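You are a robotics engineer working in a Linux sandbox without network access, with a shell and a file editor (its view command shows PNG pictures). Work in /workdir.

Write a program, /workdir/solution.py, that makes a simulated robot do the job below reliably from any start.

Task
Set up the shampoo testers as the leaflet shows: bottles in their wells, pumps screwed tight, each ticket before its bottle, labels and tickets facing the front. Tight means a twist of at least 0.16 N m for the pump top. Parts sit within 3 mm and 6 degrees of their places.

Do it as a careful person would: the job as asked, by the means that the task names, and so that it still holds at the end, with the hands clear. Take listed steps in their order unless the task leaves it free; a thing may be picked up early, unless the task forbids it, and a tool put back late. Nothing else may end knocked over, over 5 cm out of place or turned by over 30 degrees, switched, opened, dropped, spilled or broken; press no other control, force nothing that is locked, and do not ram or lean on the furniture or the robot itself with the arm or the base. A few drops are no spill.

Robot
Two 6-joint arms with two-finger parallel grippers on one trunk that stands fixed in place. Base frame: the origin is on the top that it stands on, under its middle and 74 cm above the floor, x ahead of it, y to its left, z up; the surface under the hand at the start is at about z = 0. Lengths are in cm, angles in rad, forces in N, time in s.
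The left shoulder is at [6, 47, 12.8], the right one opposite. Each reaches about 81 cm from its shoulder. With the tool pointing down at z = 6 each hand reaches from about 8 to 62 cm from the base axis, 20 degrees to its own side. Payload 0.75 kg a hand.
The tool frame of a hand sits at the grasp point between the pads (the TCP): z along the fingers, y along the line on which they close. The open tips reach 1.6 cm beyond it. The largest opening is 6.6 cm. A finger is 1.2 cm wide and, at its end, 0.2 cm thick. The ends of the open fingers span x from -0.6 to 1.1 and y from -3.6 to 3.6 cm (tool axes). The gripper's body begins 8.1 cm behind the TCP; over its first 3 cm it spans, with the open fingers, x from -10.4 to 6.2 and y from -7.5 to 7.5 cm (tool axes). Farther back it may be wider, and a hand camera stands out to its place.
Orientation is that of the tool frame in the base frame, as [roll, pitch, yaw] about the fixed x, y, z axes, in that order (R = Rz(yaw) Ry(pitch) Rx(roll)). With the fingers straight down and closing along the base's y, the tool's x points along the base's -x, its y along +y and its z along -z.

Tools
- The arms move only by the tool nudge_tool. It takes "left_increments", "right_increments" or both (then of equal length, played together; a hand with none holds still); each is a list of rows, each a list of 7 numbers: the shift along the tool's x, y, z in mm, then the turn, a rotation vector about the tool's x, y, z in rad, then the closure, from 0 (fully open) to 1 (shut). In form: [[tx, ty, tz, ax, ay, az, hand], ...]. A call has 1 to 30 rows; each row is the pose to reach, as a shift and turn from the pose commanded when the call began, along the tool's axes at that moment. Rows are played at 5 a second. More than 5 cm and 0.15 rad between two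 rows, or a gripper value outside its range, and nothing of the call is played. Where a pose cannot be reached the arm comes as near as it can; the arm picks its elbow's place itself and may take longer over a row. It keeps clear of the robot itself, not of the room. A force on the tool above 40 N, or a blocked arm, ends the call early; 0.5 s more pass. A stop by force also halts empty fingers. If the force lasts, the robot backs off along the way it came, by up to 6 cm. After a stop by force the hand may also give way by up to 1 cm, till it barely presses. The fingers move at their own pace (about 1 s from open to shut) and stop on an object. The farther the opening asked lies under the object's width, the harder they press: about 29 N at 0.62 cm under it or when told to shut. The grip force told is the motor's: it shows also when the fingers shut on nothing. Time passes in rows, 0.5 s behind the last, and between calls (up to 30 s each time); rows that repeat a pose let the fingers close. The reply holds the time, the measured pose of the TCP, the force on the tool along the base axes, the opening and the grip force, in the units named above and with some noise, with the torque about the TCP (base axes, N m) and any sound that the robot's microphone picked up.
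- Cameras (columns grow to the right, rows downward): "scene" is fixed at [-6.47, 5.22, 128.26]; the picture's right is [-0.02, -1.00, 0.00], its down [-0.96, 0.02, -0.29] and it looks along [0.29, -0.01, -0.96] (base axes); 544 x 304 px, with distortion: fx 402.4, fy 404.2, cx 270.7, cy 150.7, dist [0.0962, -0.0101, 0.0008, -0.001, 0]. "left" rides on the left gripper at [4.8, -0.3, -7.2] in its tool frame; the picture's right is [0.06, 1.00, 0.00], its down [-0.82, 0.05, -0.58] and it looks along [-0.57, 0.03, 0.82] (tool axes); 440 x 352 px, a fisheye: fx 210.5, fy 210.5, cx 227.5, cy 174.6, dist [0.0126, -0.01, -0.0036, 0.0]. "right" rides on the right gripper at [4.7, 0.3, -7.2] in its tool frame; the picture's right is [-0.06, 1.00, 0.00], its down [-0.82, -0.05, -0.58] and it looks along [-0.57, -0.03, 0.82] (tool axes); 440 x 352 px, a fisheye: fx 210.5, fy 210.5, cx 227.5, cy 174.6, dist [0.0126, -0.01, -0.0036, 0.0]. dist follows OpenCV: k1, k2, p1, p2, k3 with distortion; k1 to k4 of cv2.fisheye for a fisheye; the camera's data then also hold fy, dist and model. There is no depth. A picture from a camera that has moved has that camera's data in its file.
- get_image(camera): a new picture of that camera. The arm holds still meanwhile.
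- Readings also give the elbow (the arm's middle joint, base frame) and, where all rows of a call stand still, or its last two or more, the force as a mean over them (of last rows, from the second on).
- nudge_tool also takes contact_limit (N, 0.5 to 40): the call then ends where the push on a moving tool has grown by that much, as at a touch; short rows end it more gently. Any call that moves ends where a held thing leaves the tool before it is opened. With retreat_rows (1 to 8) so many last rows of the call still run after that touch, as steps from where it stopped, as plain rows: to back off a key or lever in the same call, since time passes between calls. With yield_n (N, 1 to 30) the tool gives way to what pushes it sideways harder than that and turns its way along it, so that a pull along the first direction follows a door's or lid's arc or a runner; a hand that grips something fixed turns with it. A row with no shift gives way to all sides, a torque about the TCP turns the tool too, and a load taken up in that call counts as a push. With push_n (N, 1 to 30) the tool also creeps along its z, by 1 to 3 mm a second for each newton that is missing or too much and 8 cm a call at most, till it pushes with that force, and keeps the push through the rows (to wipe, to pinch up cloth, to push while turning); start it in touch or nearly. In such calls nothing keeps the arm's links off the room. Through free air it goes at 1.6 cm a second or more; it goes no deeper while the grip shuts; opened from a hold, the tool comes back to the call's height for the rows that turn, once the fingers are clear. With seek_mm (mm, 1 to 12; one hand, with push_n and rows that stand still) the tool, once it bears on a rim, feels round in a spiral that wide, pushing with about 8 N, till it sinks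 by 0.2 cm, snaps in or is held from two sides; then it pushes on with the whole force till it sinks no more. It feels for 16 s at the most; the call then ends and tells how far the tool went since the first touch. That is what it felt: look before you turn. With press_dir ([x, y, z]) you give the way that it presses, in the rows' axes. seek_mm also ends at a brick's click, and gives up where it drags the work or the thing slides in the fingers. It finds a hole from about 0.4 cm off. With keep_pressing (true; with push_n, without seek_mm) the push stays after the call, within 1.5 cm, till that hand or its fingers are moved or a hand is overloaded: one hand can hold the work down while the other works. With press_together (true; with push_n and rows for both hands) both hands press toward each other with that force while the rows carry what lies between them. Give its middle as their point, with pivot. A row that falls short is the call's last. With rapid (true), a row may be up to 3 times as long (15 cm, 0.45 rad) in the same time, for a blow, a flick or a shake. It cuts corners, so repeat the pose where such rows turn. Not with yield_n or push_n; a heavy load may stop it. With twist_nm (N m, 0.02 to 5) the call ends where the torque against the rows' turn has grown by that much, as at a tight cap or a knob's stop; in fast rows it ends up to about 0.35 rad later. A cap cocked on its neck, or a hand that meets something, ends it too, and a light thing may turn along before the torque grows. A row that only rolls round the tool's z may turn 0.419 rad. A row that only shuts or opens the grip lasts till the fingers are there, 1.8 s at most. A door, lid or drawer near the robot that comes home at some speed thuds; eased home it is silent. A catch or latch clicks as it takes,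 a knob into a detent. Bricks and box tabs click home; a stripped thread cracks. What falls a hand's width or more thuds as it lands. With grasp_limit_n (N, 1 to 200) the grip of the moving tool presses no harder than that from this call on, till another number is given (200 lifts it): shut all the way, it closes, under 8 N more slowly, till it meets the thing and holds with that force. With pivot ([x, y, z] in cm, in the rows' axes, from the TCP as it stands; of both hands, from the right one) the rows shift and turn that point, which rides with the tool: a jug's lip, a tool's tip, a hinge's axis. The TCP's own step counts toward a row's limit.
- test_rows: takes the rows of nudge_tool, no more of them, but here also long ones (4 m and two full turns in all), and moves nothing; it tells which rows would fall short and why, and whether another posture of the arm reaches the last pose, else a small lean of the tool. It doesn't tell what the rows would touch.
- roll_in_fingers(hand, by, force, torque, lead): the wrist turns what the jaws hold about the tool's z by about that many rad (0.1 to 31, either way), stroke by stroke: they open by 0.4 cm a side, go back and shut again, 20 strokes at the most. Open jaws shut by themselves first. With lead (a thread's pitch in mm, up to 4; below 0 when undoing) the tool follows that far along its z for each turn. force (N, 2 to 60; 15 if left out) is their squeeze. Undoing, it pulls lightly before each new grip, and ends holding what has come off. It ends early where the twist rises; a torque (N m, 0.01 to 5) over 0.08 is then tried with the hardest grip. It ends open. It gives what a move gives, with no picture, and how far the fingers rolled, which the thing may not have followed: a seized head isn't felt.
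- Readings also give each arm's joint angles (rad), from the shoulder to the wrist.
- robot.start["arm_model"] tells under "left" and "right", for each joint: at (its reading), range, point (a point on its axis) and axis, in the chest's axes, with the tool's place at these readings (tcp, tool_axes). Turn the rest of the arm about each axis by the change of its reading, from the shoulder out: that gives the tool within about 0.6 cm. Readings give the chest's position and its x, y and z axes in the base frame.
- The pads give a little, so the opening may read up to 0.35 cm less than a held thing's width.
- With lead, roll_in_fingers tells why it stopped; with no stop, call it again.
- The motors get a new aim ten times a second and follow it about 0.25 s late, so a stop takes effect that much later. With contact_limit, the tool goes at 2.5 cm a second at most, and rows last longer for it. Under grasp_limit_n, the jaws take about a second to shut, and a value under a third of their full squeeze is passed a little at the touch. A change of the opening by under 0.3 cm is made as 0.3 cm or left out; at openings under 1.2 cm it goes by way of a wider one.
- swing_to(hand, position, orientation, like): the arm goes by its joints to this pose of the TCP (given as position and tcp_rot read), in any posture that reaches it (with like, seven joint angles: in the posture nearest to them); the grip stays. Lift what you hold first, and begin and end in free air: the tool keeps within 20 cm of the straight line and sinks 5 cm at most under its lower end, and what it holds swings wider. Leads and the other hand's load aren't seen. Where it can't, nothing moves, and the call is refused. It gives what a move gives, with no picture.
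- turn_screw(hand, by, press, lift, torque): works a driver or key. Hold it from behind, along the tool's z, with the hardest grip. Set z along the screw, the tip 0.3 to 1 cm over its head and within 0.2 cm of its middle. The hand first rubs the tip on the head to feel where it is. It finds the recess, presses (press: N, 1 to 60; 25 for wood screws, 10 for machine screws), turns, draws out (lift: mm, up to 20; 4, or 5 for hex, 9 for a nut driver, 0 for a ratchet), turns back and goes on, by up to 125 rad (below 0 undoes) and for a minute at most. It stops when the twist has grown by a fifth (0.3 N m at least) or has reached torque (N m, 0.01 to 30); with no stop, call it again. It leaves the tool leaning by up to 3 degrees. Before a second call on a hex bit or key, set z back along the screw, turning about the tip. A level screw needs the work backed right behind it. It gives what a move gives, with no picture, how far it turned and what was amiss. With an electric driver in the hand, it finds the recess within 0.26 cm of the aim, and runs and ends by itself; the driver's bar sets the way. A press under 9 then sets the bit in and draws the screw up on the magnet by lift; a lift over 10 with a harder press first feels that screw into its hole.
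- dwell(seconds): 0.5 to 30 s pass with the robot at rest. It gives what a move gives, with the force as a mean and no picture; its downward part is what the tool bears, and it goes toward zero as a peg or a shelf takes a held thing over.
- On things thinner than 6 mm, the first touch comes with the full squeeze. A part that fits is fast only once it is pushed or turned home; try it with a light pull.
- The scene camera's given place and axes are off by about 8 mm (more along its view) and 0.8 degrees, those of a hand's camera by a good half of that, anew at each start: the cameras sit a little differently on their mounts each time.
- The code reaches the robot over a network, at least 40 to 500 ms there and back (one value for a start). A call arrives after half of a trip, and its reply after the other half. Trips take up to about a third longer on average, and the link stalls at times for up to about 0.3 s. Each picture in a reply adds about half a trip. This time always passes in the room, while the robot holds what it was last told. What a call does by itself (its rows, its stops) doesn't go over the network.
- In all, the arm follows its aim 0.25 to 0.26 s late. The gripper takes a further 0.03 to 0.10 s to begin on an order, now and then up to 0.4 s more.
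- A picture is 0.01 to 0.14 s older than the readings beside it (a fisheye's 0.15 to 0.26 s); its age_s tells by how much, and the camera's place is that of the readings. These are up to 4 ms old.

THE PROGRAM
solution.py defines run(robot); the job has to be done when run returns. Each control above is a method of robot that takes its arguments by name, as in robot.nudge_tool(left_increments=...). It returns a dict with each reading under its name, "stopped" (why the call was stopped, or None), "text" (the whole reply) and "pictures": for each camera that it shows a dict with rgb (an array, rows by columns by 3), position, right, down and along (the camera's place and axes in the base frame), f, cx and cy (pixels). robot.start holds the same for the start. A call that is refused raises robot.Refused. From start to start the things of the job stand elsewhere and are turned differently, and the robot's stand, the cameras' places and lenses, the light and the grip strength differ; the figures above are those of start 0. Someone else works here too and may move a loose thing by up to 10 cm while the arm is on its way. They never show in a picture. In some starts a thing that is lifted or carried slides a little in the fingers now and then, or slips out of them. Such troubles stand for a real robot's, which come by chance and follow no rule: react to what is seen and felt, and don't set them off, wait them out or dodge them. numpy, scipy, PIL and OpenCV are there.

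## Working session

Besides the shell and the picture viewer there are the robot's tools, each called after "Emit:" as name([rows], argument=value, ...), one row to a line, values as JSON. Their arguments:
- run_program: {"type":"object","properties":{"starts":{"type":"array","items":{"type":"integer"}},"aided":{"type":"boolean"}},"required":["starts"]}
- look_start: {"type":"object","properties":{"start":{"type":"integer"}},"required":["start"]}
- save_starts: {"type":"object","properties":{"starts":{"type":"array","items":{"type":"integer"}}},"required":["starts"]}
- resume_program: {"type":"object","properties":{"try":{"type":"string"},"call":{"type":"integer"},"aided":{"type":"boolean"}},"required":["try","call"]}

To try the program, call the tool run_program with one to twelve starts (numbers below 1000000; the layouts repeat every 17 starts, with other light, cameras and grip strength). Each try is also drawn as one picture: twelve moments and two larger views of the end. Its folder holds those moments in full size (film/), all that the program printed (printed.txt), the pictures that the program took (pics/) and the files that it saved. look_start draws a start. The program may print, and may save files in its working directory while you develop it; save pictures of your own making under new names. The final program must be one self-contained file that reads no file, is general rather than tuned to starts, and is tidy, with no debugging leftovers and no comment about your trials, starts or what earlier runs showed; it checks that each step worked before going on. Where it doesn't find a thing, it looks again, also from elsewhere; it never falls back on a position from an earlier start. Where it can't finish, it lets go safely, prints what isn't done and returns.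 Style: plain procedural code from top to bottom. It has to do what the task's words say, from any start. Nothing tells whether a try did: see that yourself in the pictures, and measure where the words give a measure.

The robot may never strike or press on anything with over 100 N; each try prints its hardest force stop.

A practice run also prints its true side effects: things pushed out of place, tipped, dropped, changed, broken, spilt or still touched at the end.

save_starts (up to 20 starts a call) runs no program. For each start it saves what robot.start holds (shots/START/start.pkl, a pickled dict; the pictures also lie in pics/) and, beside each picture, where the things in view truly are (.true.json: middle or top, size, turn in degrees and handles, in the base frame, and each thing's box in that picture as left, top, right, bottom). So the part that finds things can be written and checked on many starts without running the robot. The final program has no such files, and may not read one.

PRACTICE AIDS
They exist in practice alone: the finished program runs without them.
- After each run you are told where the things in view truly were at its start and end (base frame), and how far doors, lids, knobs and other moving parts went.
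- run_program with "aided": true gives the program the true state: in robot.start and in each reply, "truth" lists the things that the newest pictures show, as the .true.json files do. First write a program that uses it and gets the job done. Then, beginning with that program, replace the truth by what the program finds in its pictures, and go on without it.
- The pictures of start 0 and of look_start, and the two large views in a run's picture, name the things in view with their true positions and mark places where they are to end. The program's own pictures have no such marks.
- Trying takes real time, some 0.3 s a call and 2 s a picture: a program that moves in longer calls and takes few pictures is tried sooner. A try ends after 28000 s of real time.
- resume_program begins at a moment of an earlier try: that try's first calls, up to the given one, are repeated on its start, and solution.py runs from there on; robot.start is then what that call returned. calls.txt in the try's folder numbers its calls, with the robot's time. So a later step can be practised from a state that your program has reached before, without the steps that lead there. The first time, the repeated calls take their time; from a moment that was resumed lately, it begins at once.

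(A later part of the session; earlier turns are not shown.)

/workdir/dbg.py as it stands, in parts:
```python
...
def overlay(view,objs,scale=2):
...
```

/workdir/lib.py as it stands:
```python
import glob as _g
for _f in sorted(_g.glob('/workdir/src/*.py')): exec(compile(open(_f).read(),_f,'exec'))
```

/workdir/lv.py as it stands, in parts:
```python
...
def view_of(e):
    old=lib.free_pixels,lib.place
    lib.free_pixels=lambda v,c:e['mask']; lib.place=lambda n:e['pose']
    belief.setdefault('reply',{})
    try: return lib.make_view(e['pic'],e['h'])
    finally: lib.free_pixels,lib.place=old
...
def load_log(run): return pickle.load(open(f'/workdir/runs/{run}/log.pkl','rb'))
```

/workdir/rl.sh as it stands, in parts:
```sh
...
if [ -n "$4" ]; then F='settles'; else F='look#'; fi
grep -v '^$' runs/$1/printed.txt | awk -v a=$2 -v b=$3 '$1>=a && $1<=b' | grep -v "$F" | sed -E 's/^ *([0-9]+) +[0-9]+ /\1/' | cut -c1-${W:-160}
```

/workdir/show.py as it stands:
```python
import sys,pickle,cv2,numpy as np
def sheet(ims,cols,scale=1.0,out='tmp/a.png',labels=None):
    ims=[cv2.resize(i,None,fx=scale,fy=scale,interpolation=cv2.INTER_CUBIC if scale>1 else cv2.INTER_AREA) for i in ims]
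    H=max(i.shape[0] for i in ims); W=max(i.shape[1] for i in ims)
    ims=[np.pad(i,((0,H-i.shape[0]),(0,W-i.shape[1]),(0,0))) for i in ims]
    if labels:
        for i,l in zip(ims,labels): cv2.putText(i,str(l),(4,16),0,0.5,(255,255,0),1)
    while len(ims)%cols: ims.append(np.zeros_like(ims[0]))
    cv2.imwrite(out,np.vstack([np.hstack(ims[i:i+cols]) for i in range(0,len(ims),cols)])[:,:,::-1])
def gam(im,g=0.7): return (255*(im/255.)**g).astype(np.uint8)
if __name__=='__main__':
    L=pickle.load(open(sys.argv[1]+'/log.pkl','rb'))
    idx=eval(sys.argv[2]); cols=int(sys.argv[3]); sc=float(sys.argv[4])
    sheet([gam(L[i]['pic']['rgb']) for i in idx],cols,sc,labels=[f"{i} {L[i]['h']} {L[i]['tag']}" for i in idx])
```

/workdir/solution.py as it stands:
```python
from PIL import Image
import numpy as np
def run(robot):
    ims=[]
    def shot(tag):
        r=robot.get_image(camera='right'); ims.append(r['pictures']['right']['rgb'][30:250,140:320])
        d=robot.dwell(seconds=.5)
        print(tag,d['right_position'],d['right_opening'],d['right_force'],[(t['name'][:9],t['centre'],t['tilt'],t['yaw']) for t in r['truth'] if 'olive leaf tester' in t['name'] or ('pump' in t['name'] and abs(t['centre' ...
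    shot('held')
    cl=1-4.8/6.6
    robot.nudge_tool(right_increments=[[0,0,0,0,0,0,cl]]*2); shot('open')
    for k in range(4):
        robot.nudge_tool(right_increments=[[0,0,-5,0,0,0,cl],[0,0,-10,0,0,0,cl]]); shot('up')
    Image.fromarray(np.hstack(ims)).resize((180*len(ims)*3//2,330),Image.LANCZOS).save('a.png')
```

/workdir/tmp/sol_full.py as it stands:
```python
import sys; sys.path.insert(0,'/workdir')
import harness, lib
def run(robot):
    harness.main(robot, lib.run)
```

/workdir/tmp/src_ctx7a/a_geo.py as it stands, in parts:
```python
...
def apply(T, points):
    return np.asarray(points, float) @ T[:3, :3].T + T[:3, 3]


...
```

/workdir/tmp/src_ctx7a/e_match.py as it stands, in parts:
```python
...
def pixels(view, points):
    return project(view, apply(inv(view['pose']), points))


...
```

Emit:
resume_program(try="039_start46", call=539, aided=true)

```text
start 46: the program ran to its end; ended at 1256 s after 17 calls; force stops 0; side effects: none; picture: runs/042_start46/film.png
truly, at the start (base frame, cm): tester stand middle [33.7, -1.3, 1.7], turned -91.0 degrees; wild fig tester middle [36.3, 27.2, 5.3], turned -70.0 degrees; wild fig ticket middle [23.2, -2.6, 3.1], turned -88.0 degrees; olive leaf tester middle [48.1, 24.8, 5.3], turned -141.0 degrees; olive leaf ticket middle [23.4, -10.1, 3.1], turned -88.0 degrees; almond tester middle [28.9, 19.4, 5.3], turned -8.0 degrees; almond ticket middle [23.0, 4.9, 3.1], turned -88.0 degrees; pump top middle [22.6, -31.5, 1.5], turned 76.0 degrees; pump top middle [13.5, -17.0, 1.3], turned 171.0 degrees; pump top middle [48.0, 1.5, 1.3], turned 93.0 degrees; pump holder middle [32.9, -28.1, 4.9], turned -93.0 degrees; ticket rest middle [23.2, -2.6, 1.1], turned -88.0 degrees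; leaflet middle [63.3, -4.8, 13.3], turned -94.0 degrees; lane divider middle [36.5, 37.0, 5.9], turned 0.0 degrees; divider rest middle [36.5, 37.0, 1.5], turned 0.0 degrees
truly, at the end (base frame, cm): tester stand middle [33.7, -1.3, 1.7], turned -91.0 degrees; wild fig tester middle [35.7, 8.1, 6.1], turned -90.0 degrees; wild fig ticket middle [23.2, -2.6, 3.1], turned -88.0 degrees; olive leaf tester middle [35.6, -1.3, 6.1], turned -91.0 degrees; olive leaf ticket middle [23.4, -10.1, 3.1], turned -88.0 degrees; almond tester middle [35.4, -10.8, 6.1], turned -91.0 degrees; almond ticket middle [23.0, 4.9, 3.1], turned -88.0 degrees; pump top middle [35.0, -1.7, 7.6], turned -63.0 degrees; pump top middle [35.3, 7.6, 7.6], turned -36.0 degrees; pump top middle [50.3, 13.7, 1.3], turned -30.0 degrees; ticket rest middle [23.2, -2.6, 1.1], turned -88.0 degrees; new bud box middle [28.0, 48.2, 3.8], turned 86.0 degrees; leaflet middle [63.3, -4.8, 13.3], turned -94.0 degrees; new bud box middle [36.8, 48.2, 3.8], turned -93.0 degrees; lane divider middle [36.5, 37.0, 5.9], turned 0.0 degrees; pump holder middle [32.9, -28.1, 4.9], turned -93.0 degrees
held [35.33, -0.98, 12.28] 2.99 [3.4, 5.0, 2.0] [('olive lea', [35.5, -1.3, 6.1], 0, -96.0), ('pump top', [34.9, -1.6, 7.6], 0, -68.0)]
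open [35.28, -1.07, 12.31] 4.79 [-0.2, 0.5, 0.3] [('olive lea', [35.6, -1.3, 6.1], 0, -91.0), ('pump top', [35.0, -1.7, 7.6], 0, -63.0)]
up [35.2, -1.17, 13.09] 4.79 [-1.0, -3.0, -2.2] [('olive lea', [35.6, -1.3, 6.1], 0, -91.0), ('pump top', [35.0, -1.7, 7.6], 0, -63.0)]
up [35.19, -1.2, 14.39] 4.79 [-2.3, -4.4, -2.8] [('olive lea', [35.6, -1.3, 6.1], 0, -91.0), ('pump top', [35.0, -1.7, 7.6], 0, -63.0)]
up [35.19, -1.22, 15.62] 4.79 [-3.7, -5.5, -1.4] [('olive lea', [35.6, -1.3, 6.1], 0, -91.0), ('pump top', [35.0, -1.7, 7.6], 0, -63.0)]
up [35.21, -1.25, 16.84] 4.79 [-5.2, -7.8, -2.7] [('olive lea', [35.6, -1.3, 6.1], 0, -91.0), ('pump top', [35.0, -1.7, 7.6], 0, -63.0)]
```

```bash
cd /workdir && sed -i 's/cl=1-4.8\/6.6/cl=0/' solution.py && echo "    print('\n'*3)" >> solution.py
```

```text
(no output)
```

Emit:
resume_program(try="039_start46", call=546, aided=true)

```text
start 46: the program ran to its end; ended at 1269 s after 17 calls; force stops 0; side effects: none; picture: runs/043_start46/film.png
truly, at the start (base frame, cm): tester stand middle [33.7, -1.3, 1.7], turned -91.0 degrees; wild fig tester middle [36.3, 27.2, 5.3], turned -70.0 degrees; wild fig ticket middle [23.2, -2.6, 3.1], turned -88.0 degrees; olive leaf tester middle [48.1, 24.8, 5.3], turned -141.0 degrees; olive leaf ticket middle [23.4, -10.1, 3.1], turned -88.0 degrees; almond tester middle [28.9, 19.4, 5.3], turned -8.0 degrees; almond ticket middle [23.0, 4.9, 3.1], turned -88.0 degrees; pump top middle [22.6, -31.5, 1.5], turned 76.0 degrees; pump top middle [13.5, -17.0, 1.3], turned 171.0 degrees; pump top middle [48.0, 1.5, 1.3], turned 93.0 degrees; pump holder middle [32.9, -28.1, 4.9], turned -93.0 degrees; ticket rest middle [23.2, -2.6, 1.1], turned -88.0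 degrees; leaflet middle [63.3, -4.8, 13.3], turned -94.0 degrees; lane divider middle [36.5, 37.0, 5.9], turned 0.0 degrees; divider rest middle [36.5, 37.0, 1.5], turned 0.0 degrees
truly, at the end (base frame, cm): tester stand middle [33.7, -1.3, 1.7], turned -91.0 degrees; wild fig tester middle [35.7, 8.1, 6.1], turned -90.0 degrees; wild fig ticket middle [23.2, -2.6, 3.1], turned -88.0 degrees; olive leaf tester middle [35.5, -1.3, 6.1], turned -91.0 degrees; olive leaf ticket middle [23.4, -10.1, 3.1], turned -88.0 degrees; almond tester middle [35.4, -10.8, 6.1], turned -91.0 degrees; almond ticket middle [23.0, 4.9, 3.1], turned -88.0 degrees; pump top middle [34.9, -1.6, 7.6], turned -64.0 degrees; pump top middle [35.3, 7.6, 7.6], turned -36.0 degrees; pump top middle [50.3, 13.7, 1.3], turned -30.0 degrees; ticket rest middle [23.2, -2.6, 1.1], turned -88.0 degrees; new bud box middle [28.0, 48.2, 3.8], turned 86.0 degrees; leaflet middle [63.3, -4.8, 13.3], turned -94.0 degrees; new bud box middle [36.8, 48.2, 3.8], turned -93.0 degrees; lane divider middle [36.5, 37.0, 5.9], turned 0.0 degrees; pump holder middle [32.9, -28.1, 4.9], turned -93.0 degrees
held [35.42, -1.02, 12.3] 2.92 [-1.5, -0.2, 0.1] [('olive lea', [35.5, -1.4, 6.1], 0, -92.0), ('pump top', [34.8, -1.7, 7.6], 0, -65.0)]
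open [35.42, -0.97, 12.33] 6.6 [-0.4, 0.2, 0.2] [('olive lea', [35.5, -1.3, 6.1], 0, -91.0), ('pump top', [34.9, -1.6, 7.6], 0, -64.0)]
up [35.37, -1.14, 13.02] 6.6 [-1.3, -3.2, -2.2] [('olive lea', [35.5, -1.3, 6.1], 0, -91.0), ('pump top', [34.9, -1.6, 7.6], 0, -64.0)]
up [35.34, -1.13, 14.35] 6.6 [-3.0, -4.9, -2.0] [('olive lea', [35.5, -1.3, 6.1], 0, -91.0), ('pump top', [34.9, -1.6, 7.6], 0, -64.0)]
up [35.33, -1.2, 15.58] 6.6 [-4.1, -5.8, -1.8] [('olive lea', [35.5, -1.3, 6.1], 0, -91.0), ('pump top', [34.9, -1.6, 7.6], 0, -64.0)]
up [35.34, -1.22, 16.79] 6.6 [-4.9, -7.5, -2.9] [('olive lea', [35.5, -1.3, 6.1], 0, -91.0), ('pump top', [34.9, -1.6, 7.6], 0, -64.0)]
```

```bash
cd /workdir && cp tmp/sol_full.py solution.py; grep -v '^$' runs/039_start44/printed.txt | grep -A22 -m1 'inspect' | sed -E 's/^ *([0-9]+) +[0-9]+ /\1/' | cut -c1-160; echo; grep -v '^$' runs/039_start49/printed.txt | sed -n '/put_in_place fig ticket/,$p' | sed -E 's/^ *([0-9]+) +[0-9]+ /\1/' | cut -c1-160 | head -48
```

```text
687 inspect 
690  look#121 stand:67/150 fig bott:81/38 est[-9.46 1.77 1.23 yaw-1 tilt1] true[-9.53 1.82 foot0.8 yaw-1 tilt0]
693  look#122 stand:59/134! olive bo:95/29 est[-0.19 1.83 1.23 yaw-0 tilt1] true[-0.14 1.77 foot0.8 yaw-1 tilt0]
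696  look#123 stand:65/122! almond b:98/29 est[9.32 1.70 1.30 yaw-1 tilt1] true[9.38 1.79 foot0.8 yaw0 tilt0]
699  look#124 stand:76/150 fig tick:69/25 est[-9.54 -4.62 1.60 yaw-1 tilt2] true[-9.98 -4.63 foot1.6 yaw1 tilt16]
702  look#125 stand:69/159 olive ti:94/38~0.2,7 est[-0.11 -4.64 1.70 yaw-0 tilt7] true[-0.06 -4.59 foot1.6 yaw0 tilt19]
705  look#126 stand:65/138! almond t:98/24 est[9.42 -4.66 1.61 yaw0 tilt1] true[9.44 -4.66 foot1.6 yaw0 tilt3]
705 put_in_place fig bottle stand
705 put_in_place olive bottle stand
705 put_in_place almond bottle stand
705  plan_move almond bottle stand -> <left tilt0 w4.3 c2.0 final> (16s)
705  pick_up almond bottle <left tilt0 w4.3 c2.0 final>
709   look#127 stand:56/125! almond b:99/33 est[9.29 1.72 1.31 yaw-1 tilt0] true[9.38 1.79 foot0.8 yaw0 tilt0]
712   look#128 stand:70/126 almond b:88/39 est[9.28 1.72 1.28 yaw-1 tilt0] true[9.38 1.79 foot0.8 yaw0 tilt0]
718   look#129 stand:66/113 almond b:94/39 est[9.15 1.76 4.59 yaw-1 tilt0] true[9.28 1.81 foot4.1 yaw0 tilt0]
718  put_down almond bottle <left tilt0 w4.3 c2.0 final>
718   go_to failed left [46.27 10.99 13.45] q [ 0.73  0.72  0.78  0.    1.65 -0.62]
721   look#130 almond b:97/39 stand:78/113 est[9.33 1.64 4.28 yaw-0 tilt0] true[9.47 1.77 foot3.7 yaw1 tilt0]
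728   look#131 almond b:98/39 stand:80/114 est[9.47 1.73 4.00 yaw-0 tilt0] true[9.59 1.85 foot3.4 yaw0 tilt0]
730   lower 1.7 -> True 0.96 Fz -0.2
731   lower 0 -> False 0.53 Fz 12.3
736   look#132 stand:71/129 almond b:98/36~0.4,0 est[9.42 1.74 1.22 yaw-0 tilt0] true[9.59 1.85 foot0.8 yaw0 tilt0]
736 put_in_place pump 1 fig bottle

710 put_in_place fig ticket stand
710  plan_move fig ticket stand -> <left tilt0 w0.3 c0.3 final> 
710  pick_up fig ticket <left tilt0 w0.3 c0.3 final>
715   look#118 stand:91/124 fig tick:89/35 
718   look#119 stand:66/103 fig tick:96/42~0.2,1 
725   look#120 stand:82/116 fig tick:91/36~0.3,3 est[-2.77 -15.73 3.48 yaw-15 tilt2] true[-2.60 -15.50 foot3.4 yaw-14 tilt0]
725  put_down fig ticket <left tilt0 w0.3 c0.3 final>
728   look#121 fig tick:79/34 stand:92/114 est[-9.83 -4.45 6.05 yaw-0 tilt1] true[-9.70 -4.40 foot6.0 yaw1 tilt2]
736   look#122 fig tick:96/33~0.3,3 stand:97/112 est[-9.17 -4.47 3.63 yaw1 tilt3] true[-9.30 -4.50 foot3.6 yaw1 tilt3]
740   lower 0.9 -> True 0.52 Fz 2.1
741   lower 0 -> True -0.12 Fz 8.6
746   look#123 stand:79/175 fig tick:97/34 est[-9.51 -4.66 1.60 yaw-0 tilt1] true[-9.50 -4.70 foot1.6 yaw0 tilt3]
746 put_in_place olive ticket stand
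746  plan_move olive ticket stand -> <right tilt12 w0.3 c0.5 final> 
746  pick_up olive ticket <right tilt12 w0.3 c0.5 final>
751   look#124 stand:59/114! olive ti:80/48~0.1,3 
754   look#125 stand:60/112! olive ti:84/56 
760   look#126 stand:61/125! olive ti:93/30~0.8,7 
760  put_down olive ticket <right tilt12 w0.3 c0.5 final>
763   look#127 olive ti:85/40~1.1,4 stand:84/116 est[1.03 -4.74 5.27 yaw-0 tilt4] true[-0.30 -4.40 foot5.7 yaw-1 tilt7]
771   look#128 olive ti:76/40 stand:79/110 est[-0.02 -4.71 3.68 yaw0 tilt1] true[-1.10 -4.50 foot4.0 yaw0 tilt11]
773   lower 0.9 -> False 1.43 Fz 10.7
776   look#129 olive ti:80/43~0.4,4 stand:85/107 est[0.30 -4.75 3.96 yaw0 tilt4] true[-1.20 -4.40 foot4.5 yaw0 tilt9]
779   look#130 olive ti:85/46~0.3,3 stand:83/111 est[0.20 -4.74 3.75 yaw0 tilt3] true[-1.80 -4.40 foot4.4 yaw0 tilt7]
782   lower 0.9 -> True 1.12 Fz 7.3
783   lower 0 -> False 1.09 Fz 15.9
788   look#131 stand:69/129 olive ti:71/31~0.2,10 est[0.16 -4.68 1.62 yaw1 tilt10] true[-0.80 -8.90 foot0.0 yaw0 tilt90]
788  plan_move olive ticket stand -> <right tilt0 w0.3 c0.8 final> 
788  pick_up olive ticket <right tilt0 w0.3 c0.8 final>
792   look#132 stand:71/162 olive ti:67/33 est[0.15 -4.70 1.63 yaw1 tilt10] true[-0.80 -8.90 foot0.0 yaw0 tilt90]
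795   look#133 stand:79/150 olive ti:66/40 est[0.11 -4.71 1.73 yaw1 tilt11] true[-0.80 -8.90 foot0.0 yaw0 tilt90]
797   let_go right 1.70
799    lose olive ticket -> None 
800  pick_up -> False 
803  look#134 stand:84/181 
806  look#135 stand:88/157 
810  look#136 stand:50/129! 
814  look#137 stand:83/176 
817  look#138 stand:88/141 
817  recheck_fixtures  -> None 
817  find_fallen olive ticket True 0.81 [18.01 -0.1   0.24] [ 1.   -0.01 -0.02] (42s)
817  study olive ticket
821   look#139 stand:54/105! olive ti:96/34~0.3,3 
821  plan_move olive ticket stand -> None 
821 put_in_place -> False 
821 inspect 
824  look#140 stand:96/165 fig bott:90/67~0.3,3 est[-9.45 1.96 1.05 yaw-1 tilt2] true[-9.40 1.90 foot0.8 yaw-1 tilt0]
827  look#141 stand:94/155 olive bo:91/61 est[0.10 1.74 1.12 yaw-0 tilt2] true[0.10 1.70 foot0.8 yaw0 tilt0]
```

```bash
cd /workdir && cat src/i_find.py; sed -n 1,58p src/b_shapes.py; sed -n 80,180p src/f_room.py
```

```text
# ---------------------------------------------------------------- finding things on the top
# The views vote on the colour at each point of a level grid. Where the votes form a thing's
# cross-section, its shape is matched to the pictures.

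CELL = 0.5
TINTS = {'fig': .26 * unit(HUES['fig']), 'olive': .28 * unit(HUES['olive']),
         'almond': .48 * unit(HUES['almond']), 'wood': .25 * unit(HUES['almond'])}
TOP_TINT = np.array([-.06, 0, .06])
GRID = np.stack(np.meshgrid(np.arange(-4, 70, CELL), np.arange(-48, 66, CELL), indexing='ij'), -1)


def area_round(point, radius):
    return norm(GRID - point[:2], axis=2) < radius


def ramp(value, low, high):
    return np.clip((value - low) / (high - low), 0, 1).astype(np.float32)


def likeness(view, colour):
    """For each pixel, how much it looks like this colour (0 to 1)."""
    if colour not in view:
        light = view['image'].mean(2)
        tint = view['image'] / (light[..., None] + .08)
        tint -= tint.mean(2, keepdims=True)
        if colour == 'dark':
            view[colour] = ramp(light, .75, .55) * ramp(norm(tint, axis=2), .3, .15)
        elif colour == 'white':
            view[colour] = (ramp(tint[..., 0] - tint[..., 2], .03, .1) * ramp(light, .5, .8)
                            * ramp(norm(tint, axis=2), .3, .2))
        elif colour == 'odd':
            view[colour] = np.maximum(ramp(abs(light - .95), .35, .5), ramp(norm(tint, axis=2), .05, .09))
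        else:
            along = (tint + TOP_TINT) @ unit(TINTS[colour])
            view[colour] = (ramp(along / norm(TINTS[colour]), .4, .9)
                            * ramp(along / (norm(tint + TOP_TINT, axis=2) + 1e-6), .72, .87))
    return view[colour]


def unexplained(view, known):
    """Marks the free pixels that show none of the known things."""
    mask = view['mask'].copy()
    for kind, T in known:
        for local, half, _ in SHAPES[kind]['boxes']:
            points = np.stack(np.meshgrid(*[np.linspace(-h, h, 2 + int(h)) for h in half]), -1)
            X = apply(inv(view['pose']) @ T @ local, points.reshape(-1, 3))
            X = X[X[:, 2] > .2 * norm(X, axis=1)]
            if len(X):
                cv2.fillConvexPoly(mask, cv2.convexHull(project(view, X).astype(np.int32)), 0)
    return cv2.erode(mask, np.ones((3, 3), np.uint8))


def votes(views, masks, colour, height):
    """The mean likeness over the grid at this height, with more weight on the nearer views."""
    points, total, weights = np.dstack([GRID, np.full(GRID.shape[:2], height)]), 0, .05
    for view, mask in zip(views, masks):
        uv = pixels(view, points)
        weight = (sample(mask, uv, cv2.INTER_NEAREST)
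                  * view['f'] / 6 / np.maximum(norm(points - view['pose'][:3, 3], axis=-1), 25))
        total, weights = total + weight * sample(likeness(view, colour), uv), weights + weight
    return (total / weights).astype(np.float32)


def peaks(scores, poses, shifts, count):
    """The best distinct poses. The scores are indexed by pose and by the two axes of shifts."""
    found = []
    similar = np.array([[apart(A, B)[1] < .6 for A in poses] for B in poses])
    while len(found) < count and scores.max() > 0:
        k, i, j = np.unravel_index(scores.argmax(), scores.shape)
        found.append(shift(*shifts[i, j]) @ poses[k])
        scores[similar[k]] *= norm(shifts - shifts[i, j], axis=2) > 3.5
    return found


def by_colour(views, kind, colour, poses, heights, count, allowed=True, known=()):
    """The likeliest places of a thing on the grid, tried in each of the poses."""
    reach = CELL * np.ceil(norm(SHAPES[kind]['point'], axis=1).max() / CELL + 4)
    offsets = np.arange(-reach, reach + CELL / 2, CELL)
    patch = np.stack(np.meshgrid(offsets, offsets, indexing='ij'), -1).reshape(-1, 2)
    masks = [unexplained(view, known) for view in views]
    layers, scores = [votes(views, masks, colour, z) for z in heights], []
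    for T in poses:
        room = room_of([(T @ local, half, r) for local, half, r in SHAPES[kind]['boxes']])
        gap = np.array([gaps(np.c_[patch, np.tile([z, 0], (len(patch), 1))], room) for z in heights])
        inside, round_it = ramp(gap, .3, -.1), (gap > .6) & (gap < 1.9)
        kernels = inside / inside.sum() - round_it / round_it.sum()
        scores.append(sum(cv2.filter2D(layer, -1, kernel.reshape(len(offsets), -1),
                                       borderType=cv2.BORDER_CONSTANT)
                          for layer, kernel in zip(layers, kernels)))
    return peaks(np.array(scores) * allowed - .12, poses, GRID, count)


def blobs(views, colour, size, count, allowed, known):
    """The likeliest middles, at any height, of a patch of this colour and size."""
    masks, heights = [unexplained(view, known) for view in views], np.arange(.3, 15, .7)
    room, scores = room_of(boxes_of(things())), []
    for z in heights:
        points = np.c_[GRID.reshape(-1, 2), np.tile([z, 0], (GRID[..., 0].size, 1))]
        free = (gaps(points, room) > .2).reshape(GRID.shape[:2])
        scores.append(cv2.GaussianBlur(votes(views, masks, colour, z), (0, 0), size / 3 / CELL)
                      * free * allowed)
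    scores, found = np.array(scores), []
    while len(found) < count and scores.max() > .25:
        k, i, j = np.unravel_index(scores.argmax(), scores.shape)
        found.append(np.r_[GRID[i, j], heights[k]])
        scores[abs(heights - heights[k]) < size] *= ~area_round(found[-1], size)
    return found


def by_edges(views, kind, poses, reach, count, step=CELL):
    """The likeliest places of a thing within reach (along x and y) of any of the poses."""
    shifts = np.stack(np.meshgrid(*[np.arange(-r, r + .1, step) for r in reach], indexing='ij'), -1)
    moves = np.c_[shifts.reshape(-1, 2), np.zeros(shifts[..., 0].size)]
    scores = [edge_scores(views, kind, T, (), np.c_[moves @ T[:3, :3], 0 * moves]) for T in poses]
    return peaks(np.reshape(scores, (len(poses), *shifts.shape[:2])), poses, shifts, count)


def turned(T, step_deg, span_deg=360):
    return [pose(rz(yaw)) @ T for yaw in rad(np.arange(0, span_deg, step_deg))]


def shown(view, kind, T, others=()):
    """How much of a thing's edges a view should show."""
    i = visible_edges(view, kind, T, others)
    return edge_geometry(view, kind, T, i)[2].sum() if len(i) else 0


def face_colour(views, colour, T, points, others):
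    """The mean likeness at points on a face that looks along -y, and how well it was seen."""
    points, total, weights = apply(T, points), 0, 0
    for view in views:
        eye, uv = view['pose'][:3, 3], pixels(view, points)
        weight = (ramp(unit(points - eye) @ T[:3, 1], .2, .55) * view['f'] / 6
                  / norm(points - eye, axis=1) * sample(view['mask'], uv, cv2.INTER_NEAREST))
        for other in others:
            weight *= ~blocked(eye, points, *other)
        total += (weight * sample(likeness(view, colour), uv)).mean()
        weights += weight.mean()
    return total / (weights + 1e-6), weights


def patch_of(x, y, z):
    """Points that cover a range of x and of z."""
    return np.array([[a, y, b] for a in np.linspace(*x, 5) for b in np.linspace(*z, 5)])


# ---------------------------------------------------------------- shapes (cm)
# A shape is a set of convex solids and of outlines marked on their faces. Each edge carries
# the change of colour that is met on crossing it inwards. The front of a thing is its -y.

LIGHTER = np.ones(3) / 3
DARKER = -LIGHTER
WHITER = LIGHTER + [1, 0, -1]
HUES = {'fig': np.array([.4, -1, .6]), 'olive': np.array([-.2, 1, -.8]),
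        'almond': np.array([.8, 0, -.8])}

STAND_TOP, WELL_PITCH, WELL_Y, SLOT_Y = 3.4, 9.5, 1.75, -4.65
WELL_FLOOR, SLOT_FLOOR = 0.8, 1.6
BOTTLE_TOP, TICKET_TOP, COLLAR_RADIUS, TUBE_TIP = 10.5, 5.2, 1.58, -8.2
REST_PITCH, REST_FLOOR = 7.5, 0.5


def ring(hx, hy, r, z, x=0, y=0, n=6):
    """Corners of a level rectangle of these half sizes, rounded with the radius r."""
    angle = (np.arange(4)[:, None] + (np.arange(n) + .5) / n).ravel() * np.pi / 2
    sx, sy = np.repeat([1, -1, -1, 1], n), np.repeat([1, 1, -1, -1], n)
    return np.c_[x + sx * (hx - r) + r * np.cos(angle), y + sy * (hy - r) + r * np.sin(angle),
                 np.full(4 * n, z)]


def circle(r, z, x=0, y=0):
    return ring(r, r, r, z, x, y)


def rectangle(hx, hy, z, x=0, y=0):
    return ring(hx, hy, 0, z, x, y, 1)


def edge_samples(a, b, face1, face2, inward, contrast, marked, spacing):
    length = norm(b - a, axis=1)
    count = np.maximum(1, np.round(length / spacing)).astype(int)
    i = np.repeat(np.arange(len(a)), count)
    along = (np.arange(len(i)) - (np.cumsum(count) - count)[i] + .5) / count[i]
    return dict(point=a[i] + (b - a)[i] * along[:, None], tangent=unit(b - a)[i],
                face1=face1[i], face2=face2[i], inward=inward[i], length=(length / count)[i],
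                contrast=np.tile(contrast, (len(i), 1)), marked=np.full(len(i), marked))


def solid(rings, contrast, T=np.eye(4), spacing=0.3):
    """A convex solid through a stack of rings."""
    def rows(*arrays):
        return np.concatenate([a.reshape(-1, 3) for a in arrays])

    V = apply(T, np.array(rings))
    W = np.roll(V, -1, 1)
    sides = unit(np.cross(W[1:] - V[:-1], V[1:] - W[:-1]))
    cap = np.tile(T[:3, 2], (1, V.shape[1], 1))
    faces = np.concatenate([-cap, sides, cap])
    face1, face2 = rows(faces[:-1], np.roll(sides, 1, 1)), rows(faces[1:], sides)
    normals = rows(sides, -T[:3, 2], T[:3, 2])
    corners = rows(np.array(rings))
    low, high = corners.min(0), corners.max(0)
    """The least gap round the arm. Fingertips and load may come close to the top."""
    spheres, tips = arm_spheres(side, q, opening), 2 * len(FINGER_SPHERES)
    least = min(gaps(spheres[:-10], OWN_BASE[side]).min() - 4.3,
                sphere_gap(spheres[:-10], spheres[-5:] * [1, 1, 1, 0]) - 6.2)
    spheres = np.delete(spheres, -5, 0)
    spheres[tips:, 3] += 0.4
    low = spheres[:, 2] - spheres[:, 3]
    least = min(least, 5 * low[:tips].min(), low[tips:].min(),
                sphere_gap(spheres[tips:], room['arm']) - 4)
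    if load is not None:
        load = np.c_[apply(forward(side, q), load[:, :3]), load[:, 3]]
        least = min(least, (load[:, 2] - load[:, 3]).min() + 1)
        spheres = np.r_[spheres, load]
    return min(gaps(spheres, room).min(), least)


def within_range(path):
    """No joint gets out of its range, or farther out of it than it begins."""
    return min(joint_room(q) for q in path) >= min(0, joint_room(path[0]) - .01)


def path_is_clear(side, path, opening, room, load, margin):
    """The margin is eased at an end of the path that lies nearer than that to something."""
    if not within_range(path):
        return False
    ends = [clearance(side, path[k], opening, room, load) for k in (0, -1)]
    lowest = min(forward(side, path[k])[2, 3] for k in (0, -1)) - .5
    for k in np.random.default_rng(0).permutation(len(path)):
        need = min(margin, ends[0] - .15 + .12 * k, ends[1] - .15 + .12 * (len(path) - 1 - k))
        if (clearance(side, path[k], opening, room, load) < need
                or forward(side, path[k])[2, 3] < min(lowest, 15)):
            return False
    return True


def joint_line(a, b):
    return list(np.linspace(a, b, 2 + int(abs((b - a) * [1, 1, .8, .5, .5, .3]).max() / .03)))


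def straight(side, A, B):
    distance, angle = apart(A, B)
    return [inverse(side, between(A, B, s))
            for s in np.linspace(0, 1, 2 + int(max(distance / 1.2, angle / .08)))]


def is_smooth(path):
    path = np.array(path)
    return not np.isnan(path).any() and abs(np.diff(path, axis=0)).max() < .5


def level_carry(side, A, B, long_way):
    """A path on which the tool turns about the vertical alone, so that a load stays upright."""
    angle = yaw_of(B @ inv(A))
    angle -= long_way * 2 * np.pi * np.sign(angle)
    end = pose(rz(angle) @ A[:3, :3], B[:3, 3])
    count = 2 + int(max(norm(B[:3, 3] - A[:3, 3]) / 1.5, abs(angle) / .08))
    return [inverse(side, pose(between(end, B, s)[:3, :3] @ end[:3, :3].T @ rz(s * angle) @ A[:3, :3],
                               A[:3, 3] + s * (B[:3, 3] - A[:3, 3])))
            for s in np.linspace(0, 1, count)]


def ways_out(side, q, low_load):
    """Paths that lead away from a posture: up, back and up, or sideways from under something."""
    T = forward(side, q)
    inward = unit((SHOULDER[side] - T[:3, 3]) * [1, 1, 0])
    moves = [(T, height) for height in (4, 9, 15, 21)]
    if T[2, 2] > -.97:
        moves += [(T @ shift(z=-7), height) for height in (0, 7)]
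    if low_load:
        moves += [(shift(*rz(way) @ [7, 0, 1.5]) @ T, 14) for way in rad(np.arange(0, 360, 45))]
    paths = [[q]]
    for corner, height in moves:
        for lean in (0, .3, .7, 1.2):
            path = straight(side, T, corner)[:-1] + straight(
                side, corner, shift(*height * (lean * inward + [0, 0, 1])) @ corner)[1:]
            if is_smooth(path) and within_range(path):
                paths.append(path)
                break
    return paths


def find_path(side, a, b, opening, room, load=None, upright=False):
    """A clear path between two postures, or None."""
    def crossings(p, q):
        if upright:
            return [level_carry(side, forward(side, p), forward(side, q), way) for way in (0, 1)]
        high = np.r_[(p[0] + q[0]) / 2, -.1, 1.45, 0, 1.5, (p[5] + q[5]) / 2]
        higher = np.r_[(p[0] + q[0]) / 2, -.5, 1.6, 0, 1.2, (p[5] + q[5]) / 2]
        return [joint_line(p, q)] + [joint_line(p, via) + joint_line(via, q)[1:]
                                     for via in (high, higher)]

    low_load = load is not None and forward(side, a)[2, 3] < 7
    pairs = sorted(product(ways_out(side, a, low_load), ways_out(side, b, False)),
                   key=lambda pair: len(pair[0]) + len(pair[1]))
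    for margin in (1.5, .75) if load is None else (2.5, 1.5, .75):
        for up, down in pairs:
            for across in crossings(up[-1], down[-1]):
                path = up[:-1] + across + down[-2::-1]
                if is_smooth(path) and path_is_clear(side, path, opening, room, load, margin):
                    return path
    return None
```

```bash
cd /workdir && cat src/d_belief.py; cat lv.py; sed -n 1,40p bench.py
```

```text
# ---------------------------------------------------------------- what the robot believes
# Hands, cameras and things form a tree of poses, kept up to date by one Kalman filter. It also
# learns how far the joints' readings and the cameras' mounts are off.

nodes = {}
belief = {}
FIXED = 1e-4


def spread(shift_cm, turn_deg):
    """A covariance from standard deviations, given as one value or one for each axis."""
    return np.diag(np.r_[np.ones(3) * shift_cm, np.ones(3) * rad(turn_deg)] ** 2)


def loose_on_top(name_or_pose, shift_cm, turn_deg):
    """The covariance, in its own frame, of a thing that may slide and turn on a level top."""
    T = place(name_or_pose) if isinstance(name_or_pose, str) else name_or_pose
    A = adjoint(pose(T[:3, :3].T))
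    return A @ spread((shift_cm, shift_cm, FIXED), (FIXED, FIXED, turn_deg)) @ A.T


def add_node(name, T, covariance, parent=None, kind=None):
    if name not in nodes:
        first = len(belief['P'])
        belief['P'] = np.pad(belief['P'], (0, 6))
        nodes[name] = dict(slot=slice(first, first + 6))
    node, P = nodes[name], belief['P']
    node.update(T=T, parent=parent, kind=kind)
    P[node['slot']], P[:, node['slot']] = 0, 0
    P[node['slot'], node['slot']] = covariance


def forget(name):
    if name in nodes:
        nodes[name]['kind'] = None


def things():
    return [name for name, node in nodes.items() if node['kind']]


def true_joints(side):
    node = nodes[side + ' arm']
    return node['read'] + node['offsets']


def place(name):
    """The pose in the base frame."""
    if name is None:
        return np.eye(4)
    node = nodes[name]
    if 'offsets' in node:
        return forward(node['side'], true_joints(node['side']))
    return place(node['parent']) @ node['T']


def relative(name, to):
    return inv(place(to)) @ place(name)


def sensitivity(name):
    """How the pose in the base frame follows each number of the filter."""
    if name is None:
        return np.zeros((6, len(belief['P'])))
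    node = nodes[name]
    S = sensitivity(node['parent'])
    if 'offsets' in node:
        _, axes, points = links(node['side'], true_joints(node['side']))
        S[:, node['slot']] = np.c_[np.cross(points, axes), axes].T
    else:
        S[:, node['slot']] = adjoint(place(name))
    return S


def relative_sensitivity(name, to):
    return inv(adjoint(place(name))) @ (sensitivity(name) - sensitivity(to))


def uncertainty(name, to=None):
    B = relative_sensitivity(name, to)
    return B @ belief['P'] @ B.T + 1e-12 * np.eye(6)


def loosen(name, covariance):
    slot = nodes[name]['slot']
    belief['P'][slot, slot] += covariance


def attach(name, parent, covariance):
    """From now on the thing moves with this parent."""
    node, F = nodes[name], np.eye(len(belief['P']))
    F[node['slot']] = relative_sensitivity(name, parent)
    node.update(T=relative(name, parent), parent=parent)
    belief['P'] = F @ belief['P'] @ F.T
    loosen(name, covariance)


def accept(name, to, T, covariance):
    """Takes in a better pose T of one node in the frame of another, with its covariance."""
    B, before = relative_sensitivity(name, to), uncertainty(name, to)
    gain = belief['P'] @ B.T @ inv(before)
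    for _ in range(3):
        change = gain @ pose_step(inv(relative(name, to)) @ T)
        for node in nodes.values():
            if 'offsets' in node:
                node['offsets'] = node['offsets'] + change[node['slot']]
            else:
                node['T'] = node['T'] @ step_pose(change[node['slot']])
    P = belief['P'] - gain @ (before - covariance) @ gain.T
    belief['P'] = (P + P.T) / 2


HAND_PLAY = spread(0.05, 0.12)


def reading(reply, side):
    R = Rotation.from_euler('xyz', reply[side + '_tcp_rot']).as_matrix()
    return pose(R, reply[side + '_position'])


def take_readings(reply):
    """Notes where the hands are now; a hand's own small play is new after a longer move."""
    belief['reply'] = reply
    for side in MIRROR:
        arm, hand, P = nodes[side + ' arm'], nodes[side], belief['P']
        before = place(side)
        joints = inverse(side, reading(reply, side))
        if np.isnan(joints[0]):
            joints = np.delete(reply[side + '_joint angles'], 2)
        arm.update(read=joints, opening=reply[side + '_opening'])
        distance, angle = apart(before, place(side))
        keep = 0.95 * np.exp(-distance / 8 - angle / 0.4)
        hand['T'] = step_pose(keep * pose_step(hand['T']))
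        P[hand['slot']] *= keep
        P[:, hand['slot']] *= keep
        loosen(side, (1 - keep ** 2) * HAND_PLAY)


def camera_pose(picture):
    axes = np.array([picture['right'], picture['down'], picture['along']]).T
    return pose(Rotation.from_matrix(axes).as_matrix(), picture['position'])


def begin_belief(start):
    nodes.clear()
    belief.update(P=np.zeros((0, 0)), clutter=[], failed=[], screwed={}, tight=set(),
                  random=np.random.default_rng(0))
    add_node('scene camera', camera_pose(start['pictures']['scene']), spread((.8, .8, 1.5), .8))
    for side in MIRROR:
        add_node(side + ' arm', None, np.diag(rad([.8, .5, .6, 2.2, 1.8, 2.6]) ** 2))
        nodes[side + ' arm'].update(side=side, offsets=np.zeros(6),
                                    read=np.delete(start[side + '_joint angles'], 2))
        add_node(side, np.eye(4), HAND_PLAY, side + ' arm')
        mount = inv(reading(start, side)) @ camera_pose(start['pictures'][side])
        add_node(side + ' camera', mount, spread((.3, .3, .7), .4), side)
    take_readings(start)
"""views and things from a run's log"""
import lib,sys
from dbg import *
def view_of(e):
    old=lib.free_pixels,lib.place
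    lib.free_pixels=lambda v,c:e['mask']; lib.place=lambda n:e['pose']
    belief.setdefault('reply',{})
    try: return lib.make_view(e['pic'],e['h'])
    finally: lib.free_pixels,lib.place=old
def things_of(e):
    nodes.clear(); belief.update(P=np.zeros((0,0)),clutter=[],failed=[]); k=0
    for kind,T in e['objs']:
        n=kind.replace('body','bottle').replace('card','ticket')
        if 'pump' in kind: k+=1; n=f'pump {k+3}'
        add_node(n,T,spread(.05,.3),None,kind)
def load_log(run): return pickle.load(open(f'/workdir/runs/{run}/log.pkl','rb'))
"""offline tests of tracking on logged looks"""
import lib,re,glob
from dbg import *
def view_of(e):
    fp=lib.free_pixels; lib.free_pixels=lambda v,c:e['mask']; pl=lib.place; lib.place=lambda n:e['pose']; belief.setdefault('reply',{})
    try: return lib.make_view(e['pic'],e['h'])
    finally: lib.free_pixels=fp; lib.place=pl
MOUNT={s:pose(np.array(a).T,p) for s,p,a in [('left',[4.8,-.3,-7.2],[[.06,1,0],[-.82,.05,-.58],[-.57,.03,.82]]),('right',[4.7,.3,-7.2],[[-.06,1,0],[-.82,-.05,-.58],[-.57,-.03,.82]])]}
for s in MOUNT: MOUNT[s][:3,:3]=Rotation.from_matrix(MOUNT[s][:3,:3]).as_matrix()
def nearest(e):
    H=e['pose']@inv(MOUNT[e['h']]); best=None
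    for k,(kind,T) in enumerate(e['objs']):
        if kind.split()[-1] in('bottle','ticket','pump'):
            S=filling(kind); d=(norm(apply(T,S[:,:3])-apply(H,[0,0,.8]),axis=1)-S[:,3]).min()
            if best is None or d<best[0]: best=(d,k)
    k=best[1]; return best[0],e['objs'][k][0],e['objs'][k][1],e['objs'][:k]+e['objs'][k+1:],H
def load(run): return pickle.load(open('runs/'+run+'/log.pkl','rb'))
if __name__=='__main__':
    ims=[]
    for run,i in [('036_start35',10),('036_start35',12),('036_start40',47),('036_start41',107),('036_start42',30),('036_start37',86)]:
        e=load(run)[i]; v=view_of(e); d,kind,T,others,H=nearest(e); A=adjoint(inv(inv(H)@T)); C=A@spread((.6,.1,.6),(2,8,2))@A.T
        rng=np.random.default_rng(0); fits=[]
        for _ in range(30):
            X=T@step_pose(rng.multivariate_normal(np.zeros(6),C)); fits.append(match([v],kind,X,C/4,others))
        fits.sort(key=lambda f:-f['quality'])
        print(run,i,kind)
        for f in fits[:4]: s=pose_step(inv(H)@f['T']@inv(T)@H); print('  q%.2f a%.0f'%(f['quality'],f['amount']),s[:3],np.degrees(s[3:]).round())
        ims.append(overlay(dict(v,mask=np.ones_like(v['mask'])),[(kind,fits[0]['T'])],1.6)[:480,160:570].copy())
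    sheet(ims,3,1)
```

```bash
cd /workdir && cat dbg.py | head -60; cat > t30.py <<'E'
from lv import *
ims=[]
for run,i,hue,x in [('039_start49',140,'fig',-9.4),('039_start49',141,'olive',.1),('039_start44',123,'almond',9.38),('039_start44',127,'almond',9.38)]:
    e=load_log(run)[i]; v=view_of(e); O=dict(e['objs']); T=O[hue+' bottle']; S=O['stand']
    X=inv(S)@T; X2=X.copy(); X2[2,3]=.8
    c=pixels(v,apply(T,[[0,0,6.]]))[0].astype(int); sc=4
    im=overlay(dict(v,mask=np.ones_like(v['mask'])),[(hue+' bottle',S@X2),('stand',S)],sc)
    ims.append(np.pad(im,((400,400),(400,400),(0,0)))[400+sc*c[1]-330:400+sc*c[1]+330,400+sc*c[0]-240:400+sc*c[0]+240].copy())
sheet(ims,4,1)
E
python t30.py
```

```text
from lib import *
from show import sheet, gam
import pickle, json, time
np.set_printoptions(linewidth=200,suppress=True,precision=2)
def overlay(view,objs,scale=2):
    im=gam(view['rgb']); 
    if 'mask' in view: im=np.where(view['mask'][...,None]>0,im,(im*.6+[0,0,40]).astype(np.uint8))
    im=cv2.resize(im,None,fx=scale,fy=scale,interpolation=cv2.INTER_CUBIC)
    for k,(kind,T) in enumerate(objs):
        i=visible_edges(view,kind,T,objs[:k]+objs[k+1:])
        if len(i):
          for u in pixels(view,apply(T,SHAPES[kind]['point'][i])): cv2.circle(im,tuple(np.round((u+.5)*scale-.5).astype(int)),1 if scale>2 else 0,(255,0,0),-1)
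    return im
def truth_pose(t):
    return flat_pose(t['centre'][0],t['centre'][1],rad(t['yaw']),t['foot_top_z'][0])
def truth_kind(t):
    n=t['name']; hue=[k for k in HUES if k in n]
    if hue: return hue[0]+(' bottle' if 'tester' in n else ' ticket')
    return {'tester stand':'stand','ticket rest':'rest','pump holder':'holder','leaflet':'leaflet','pump top':'pump'}.get(n)
```

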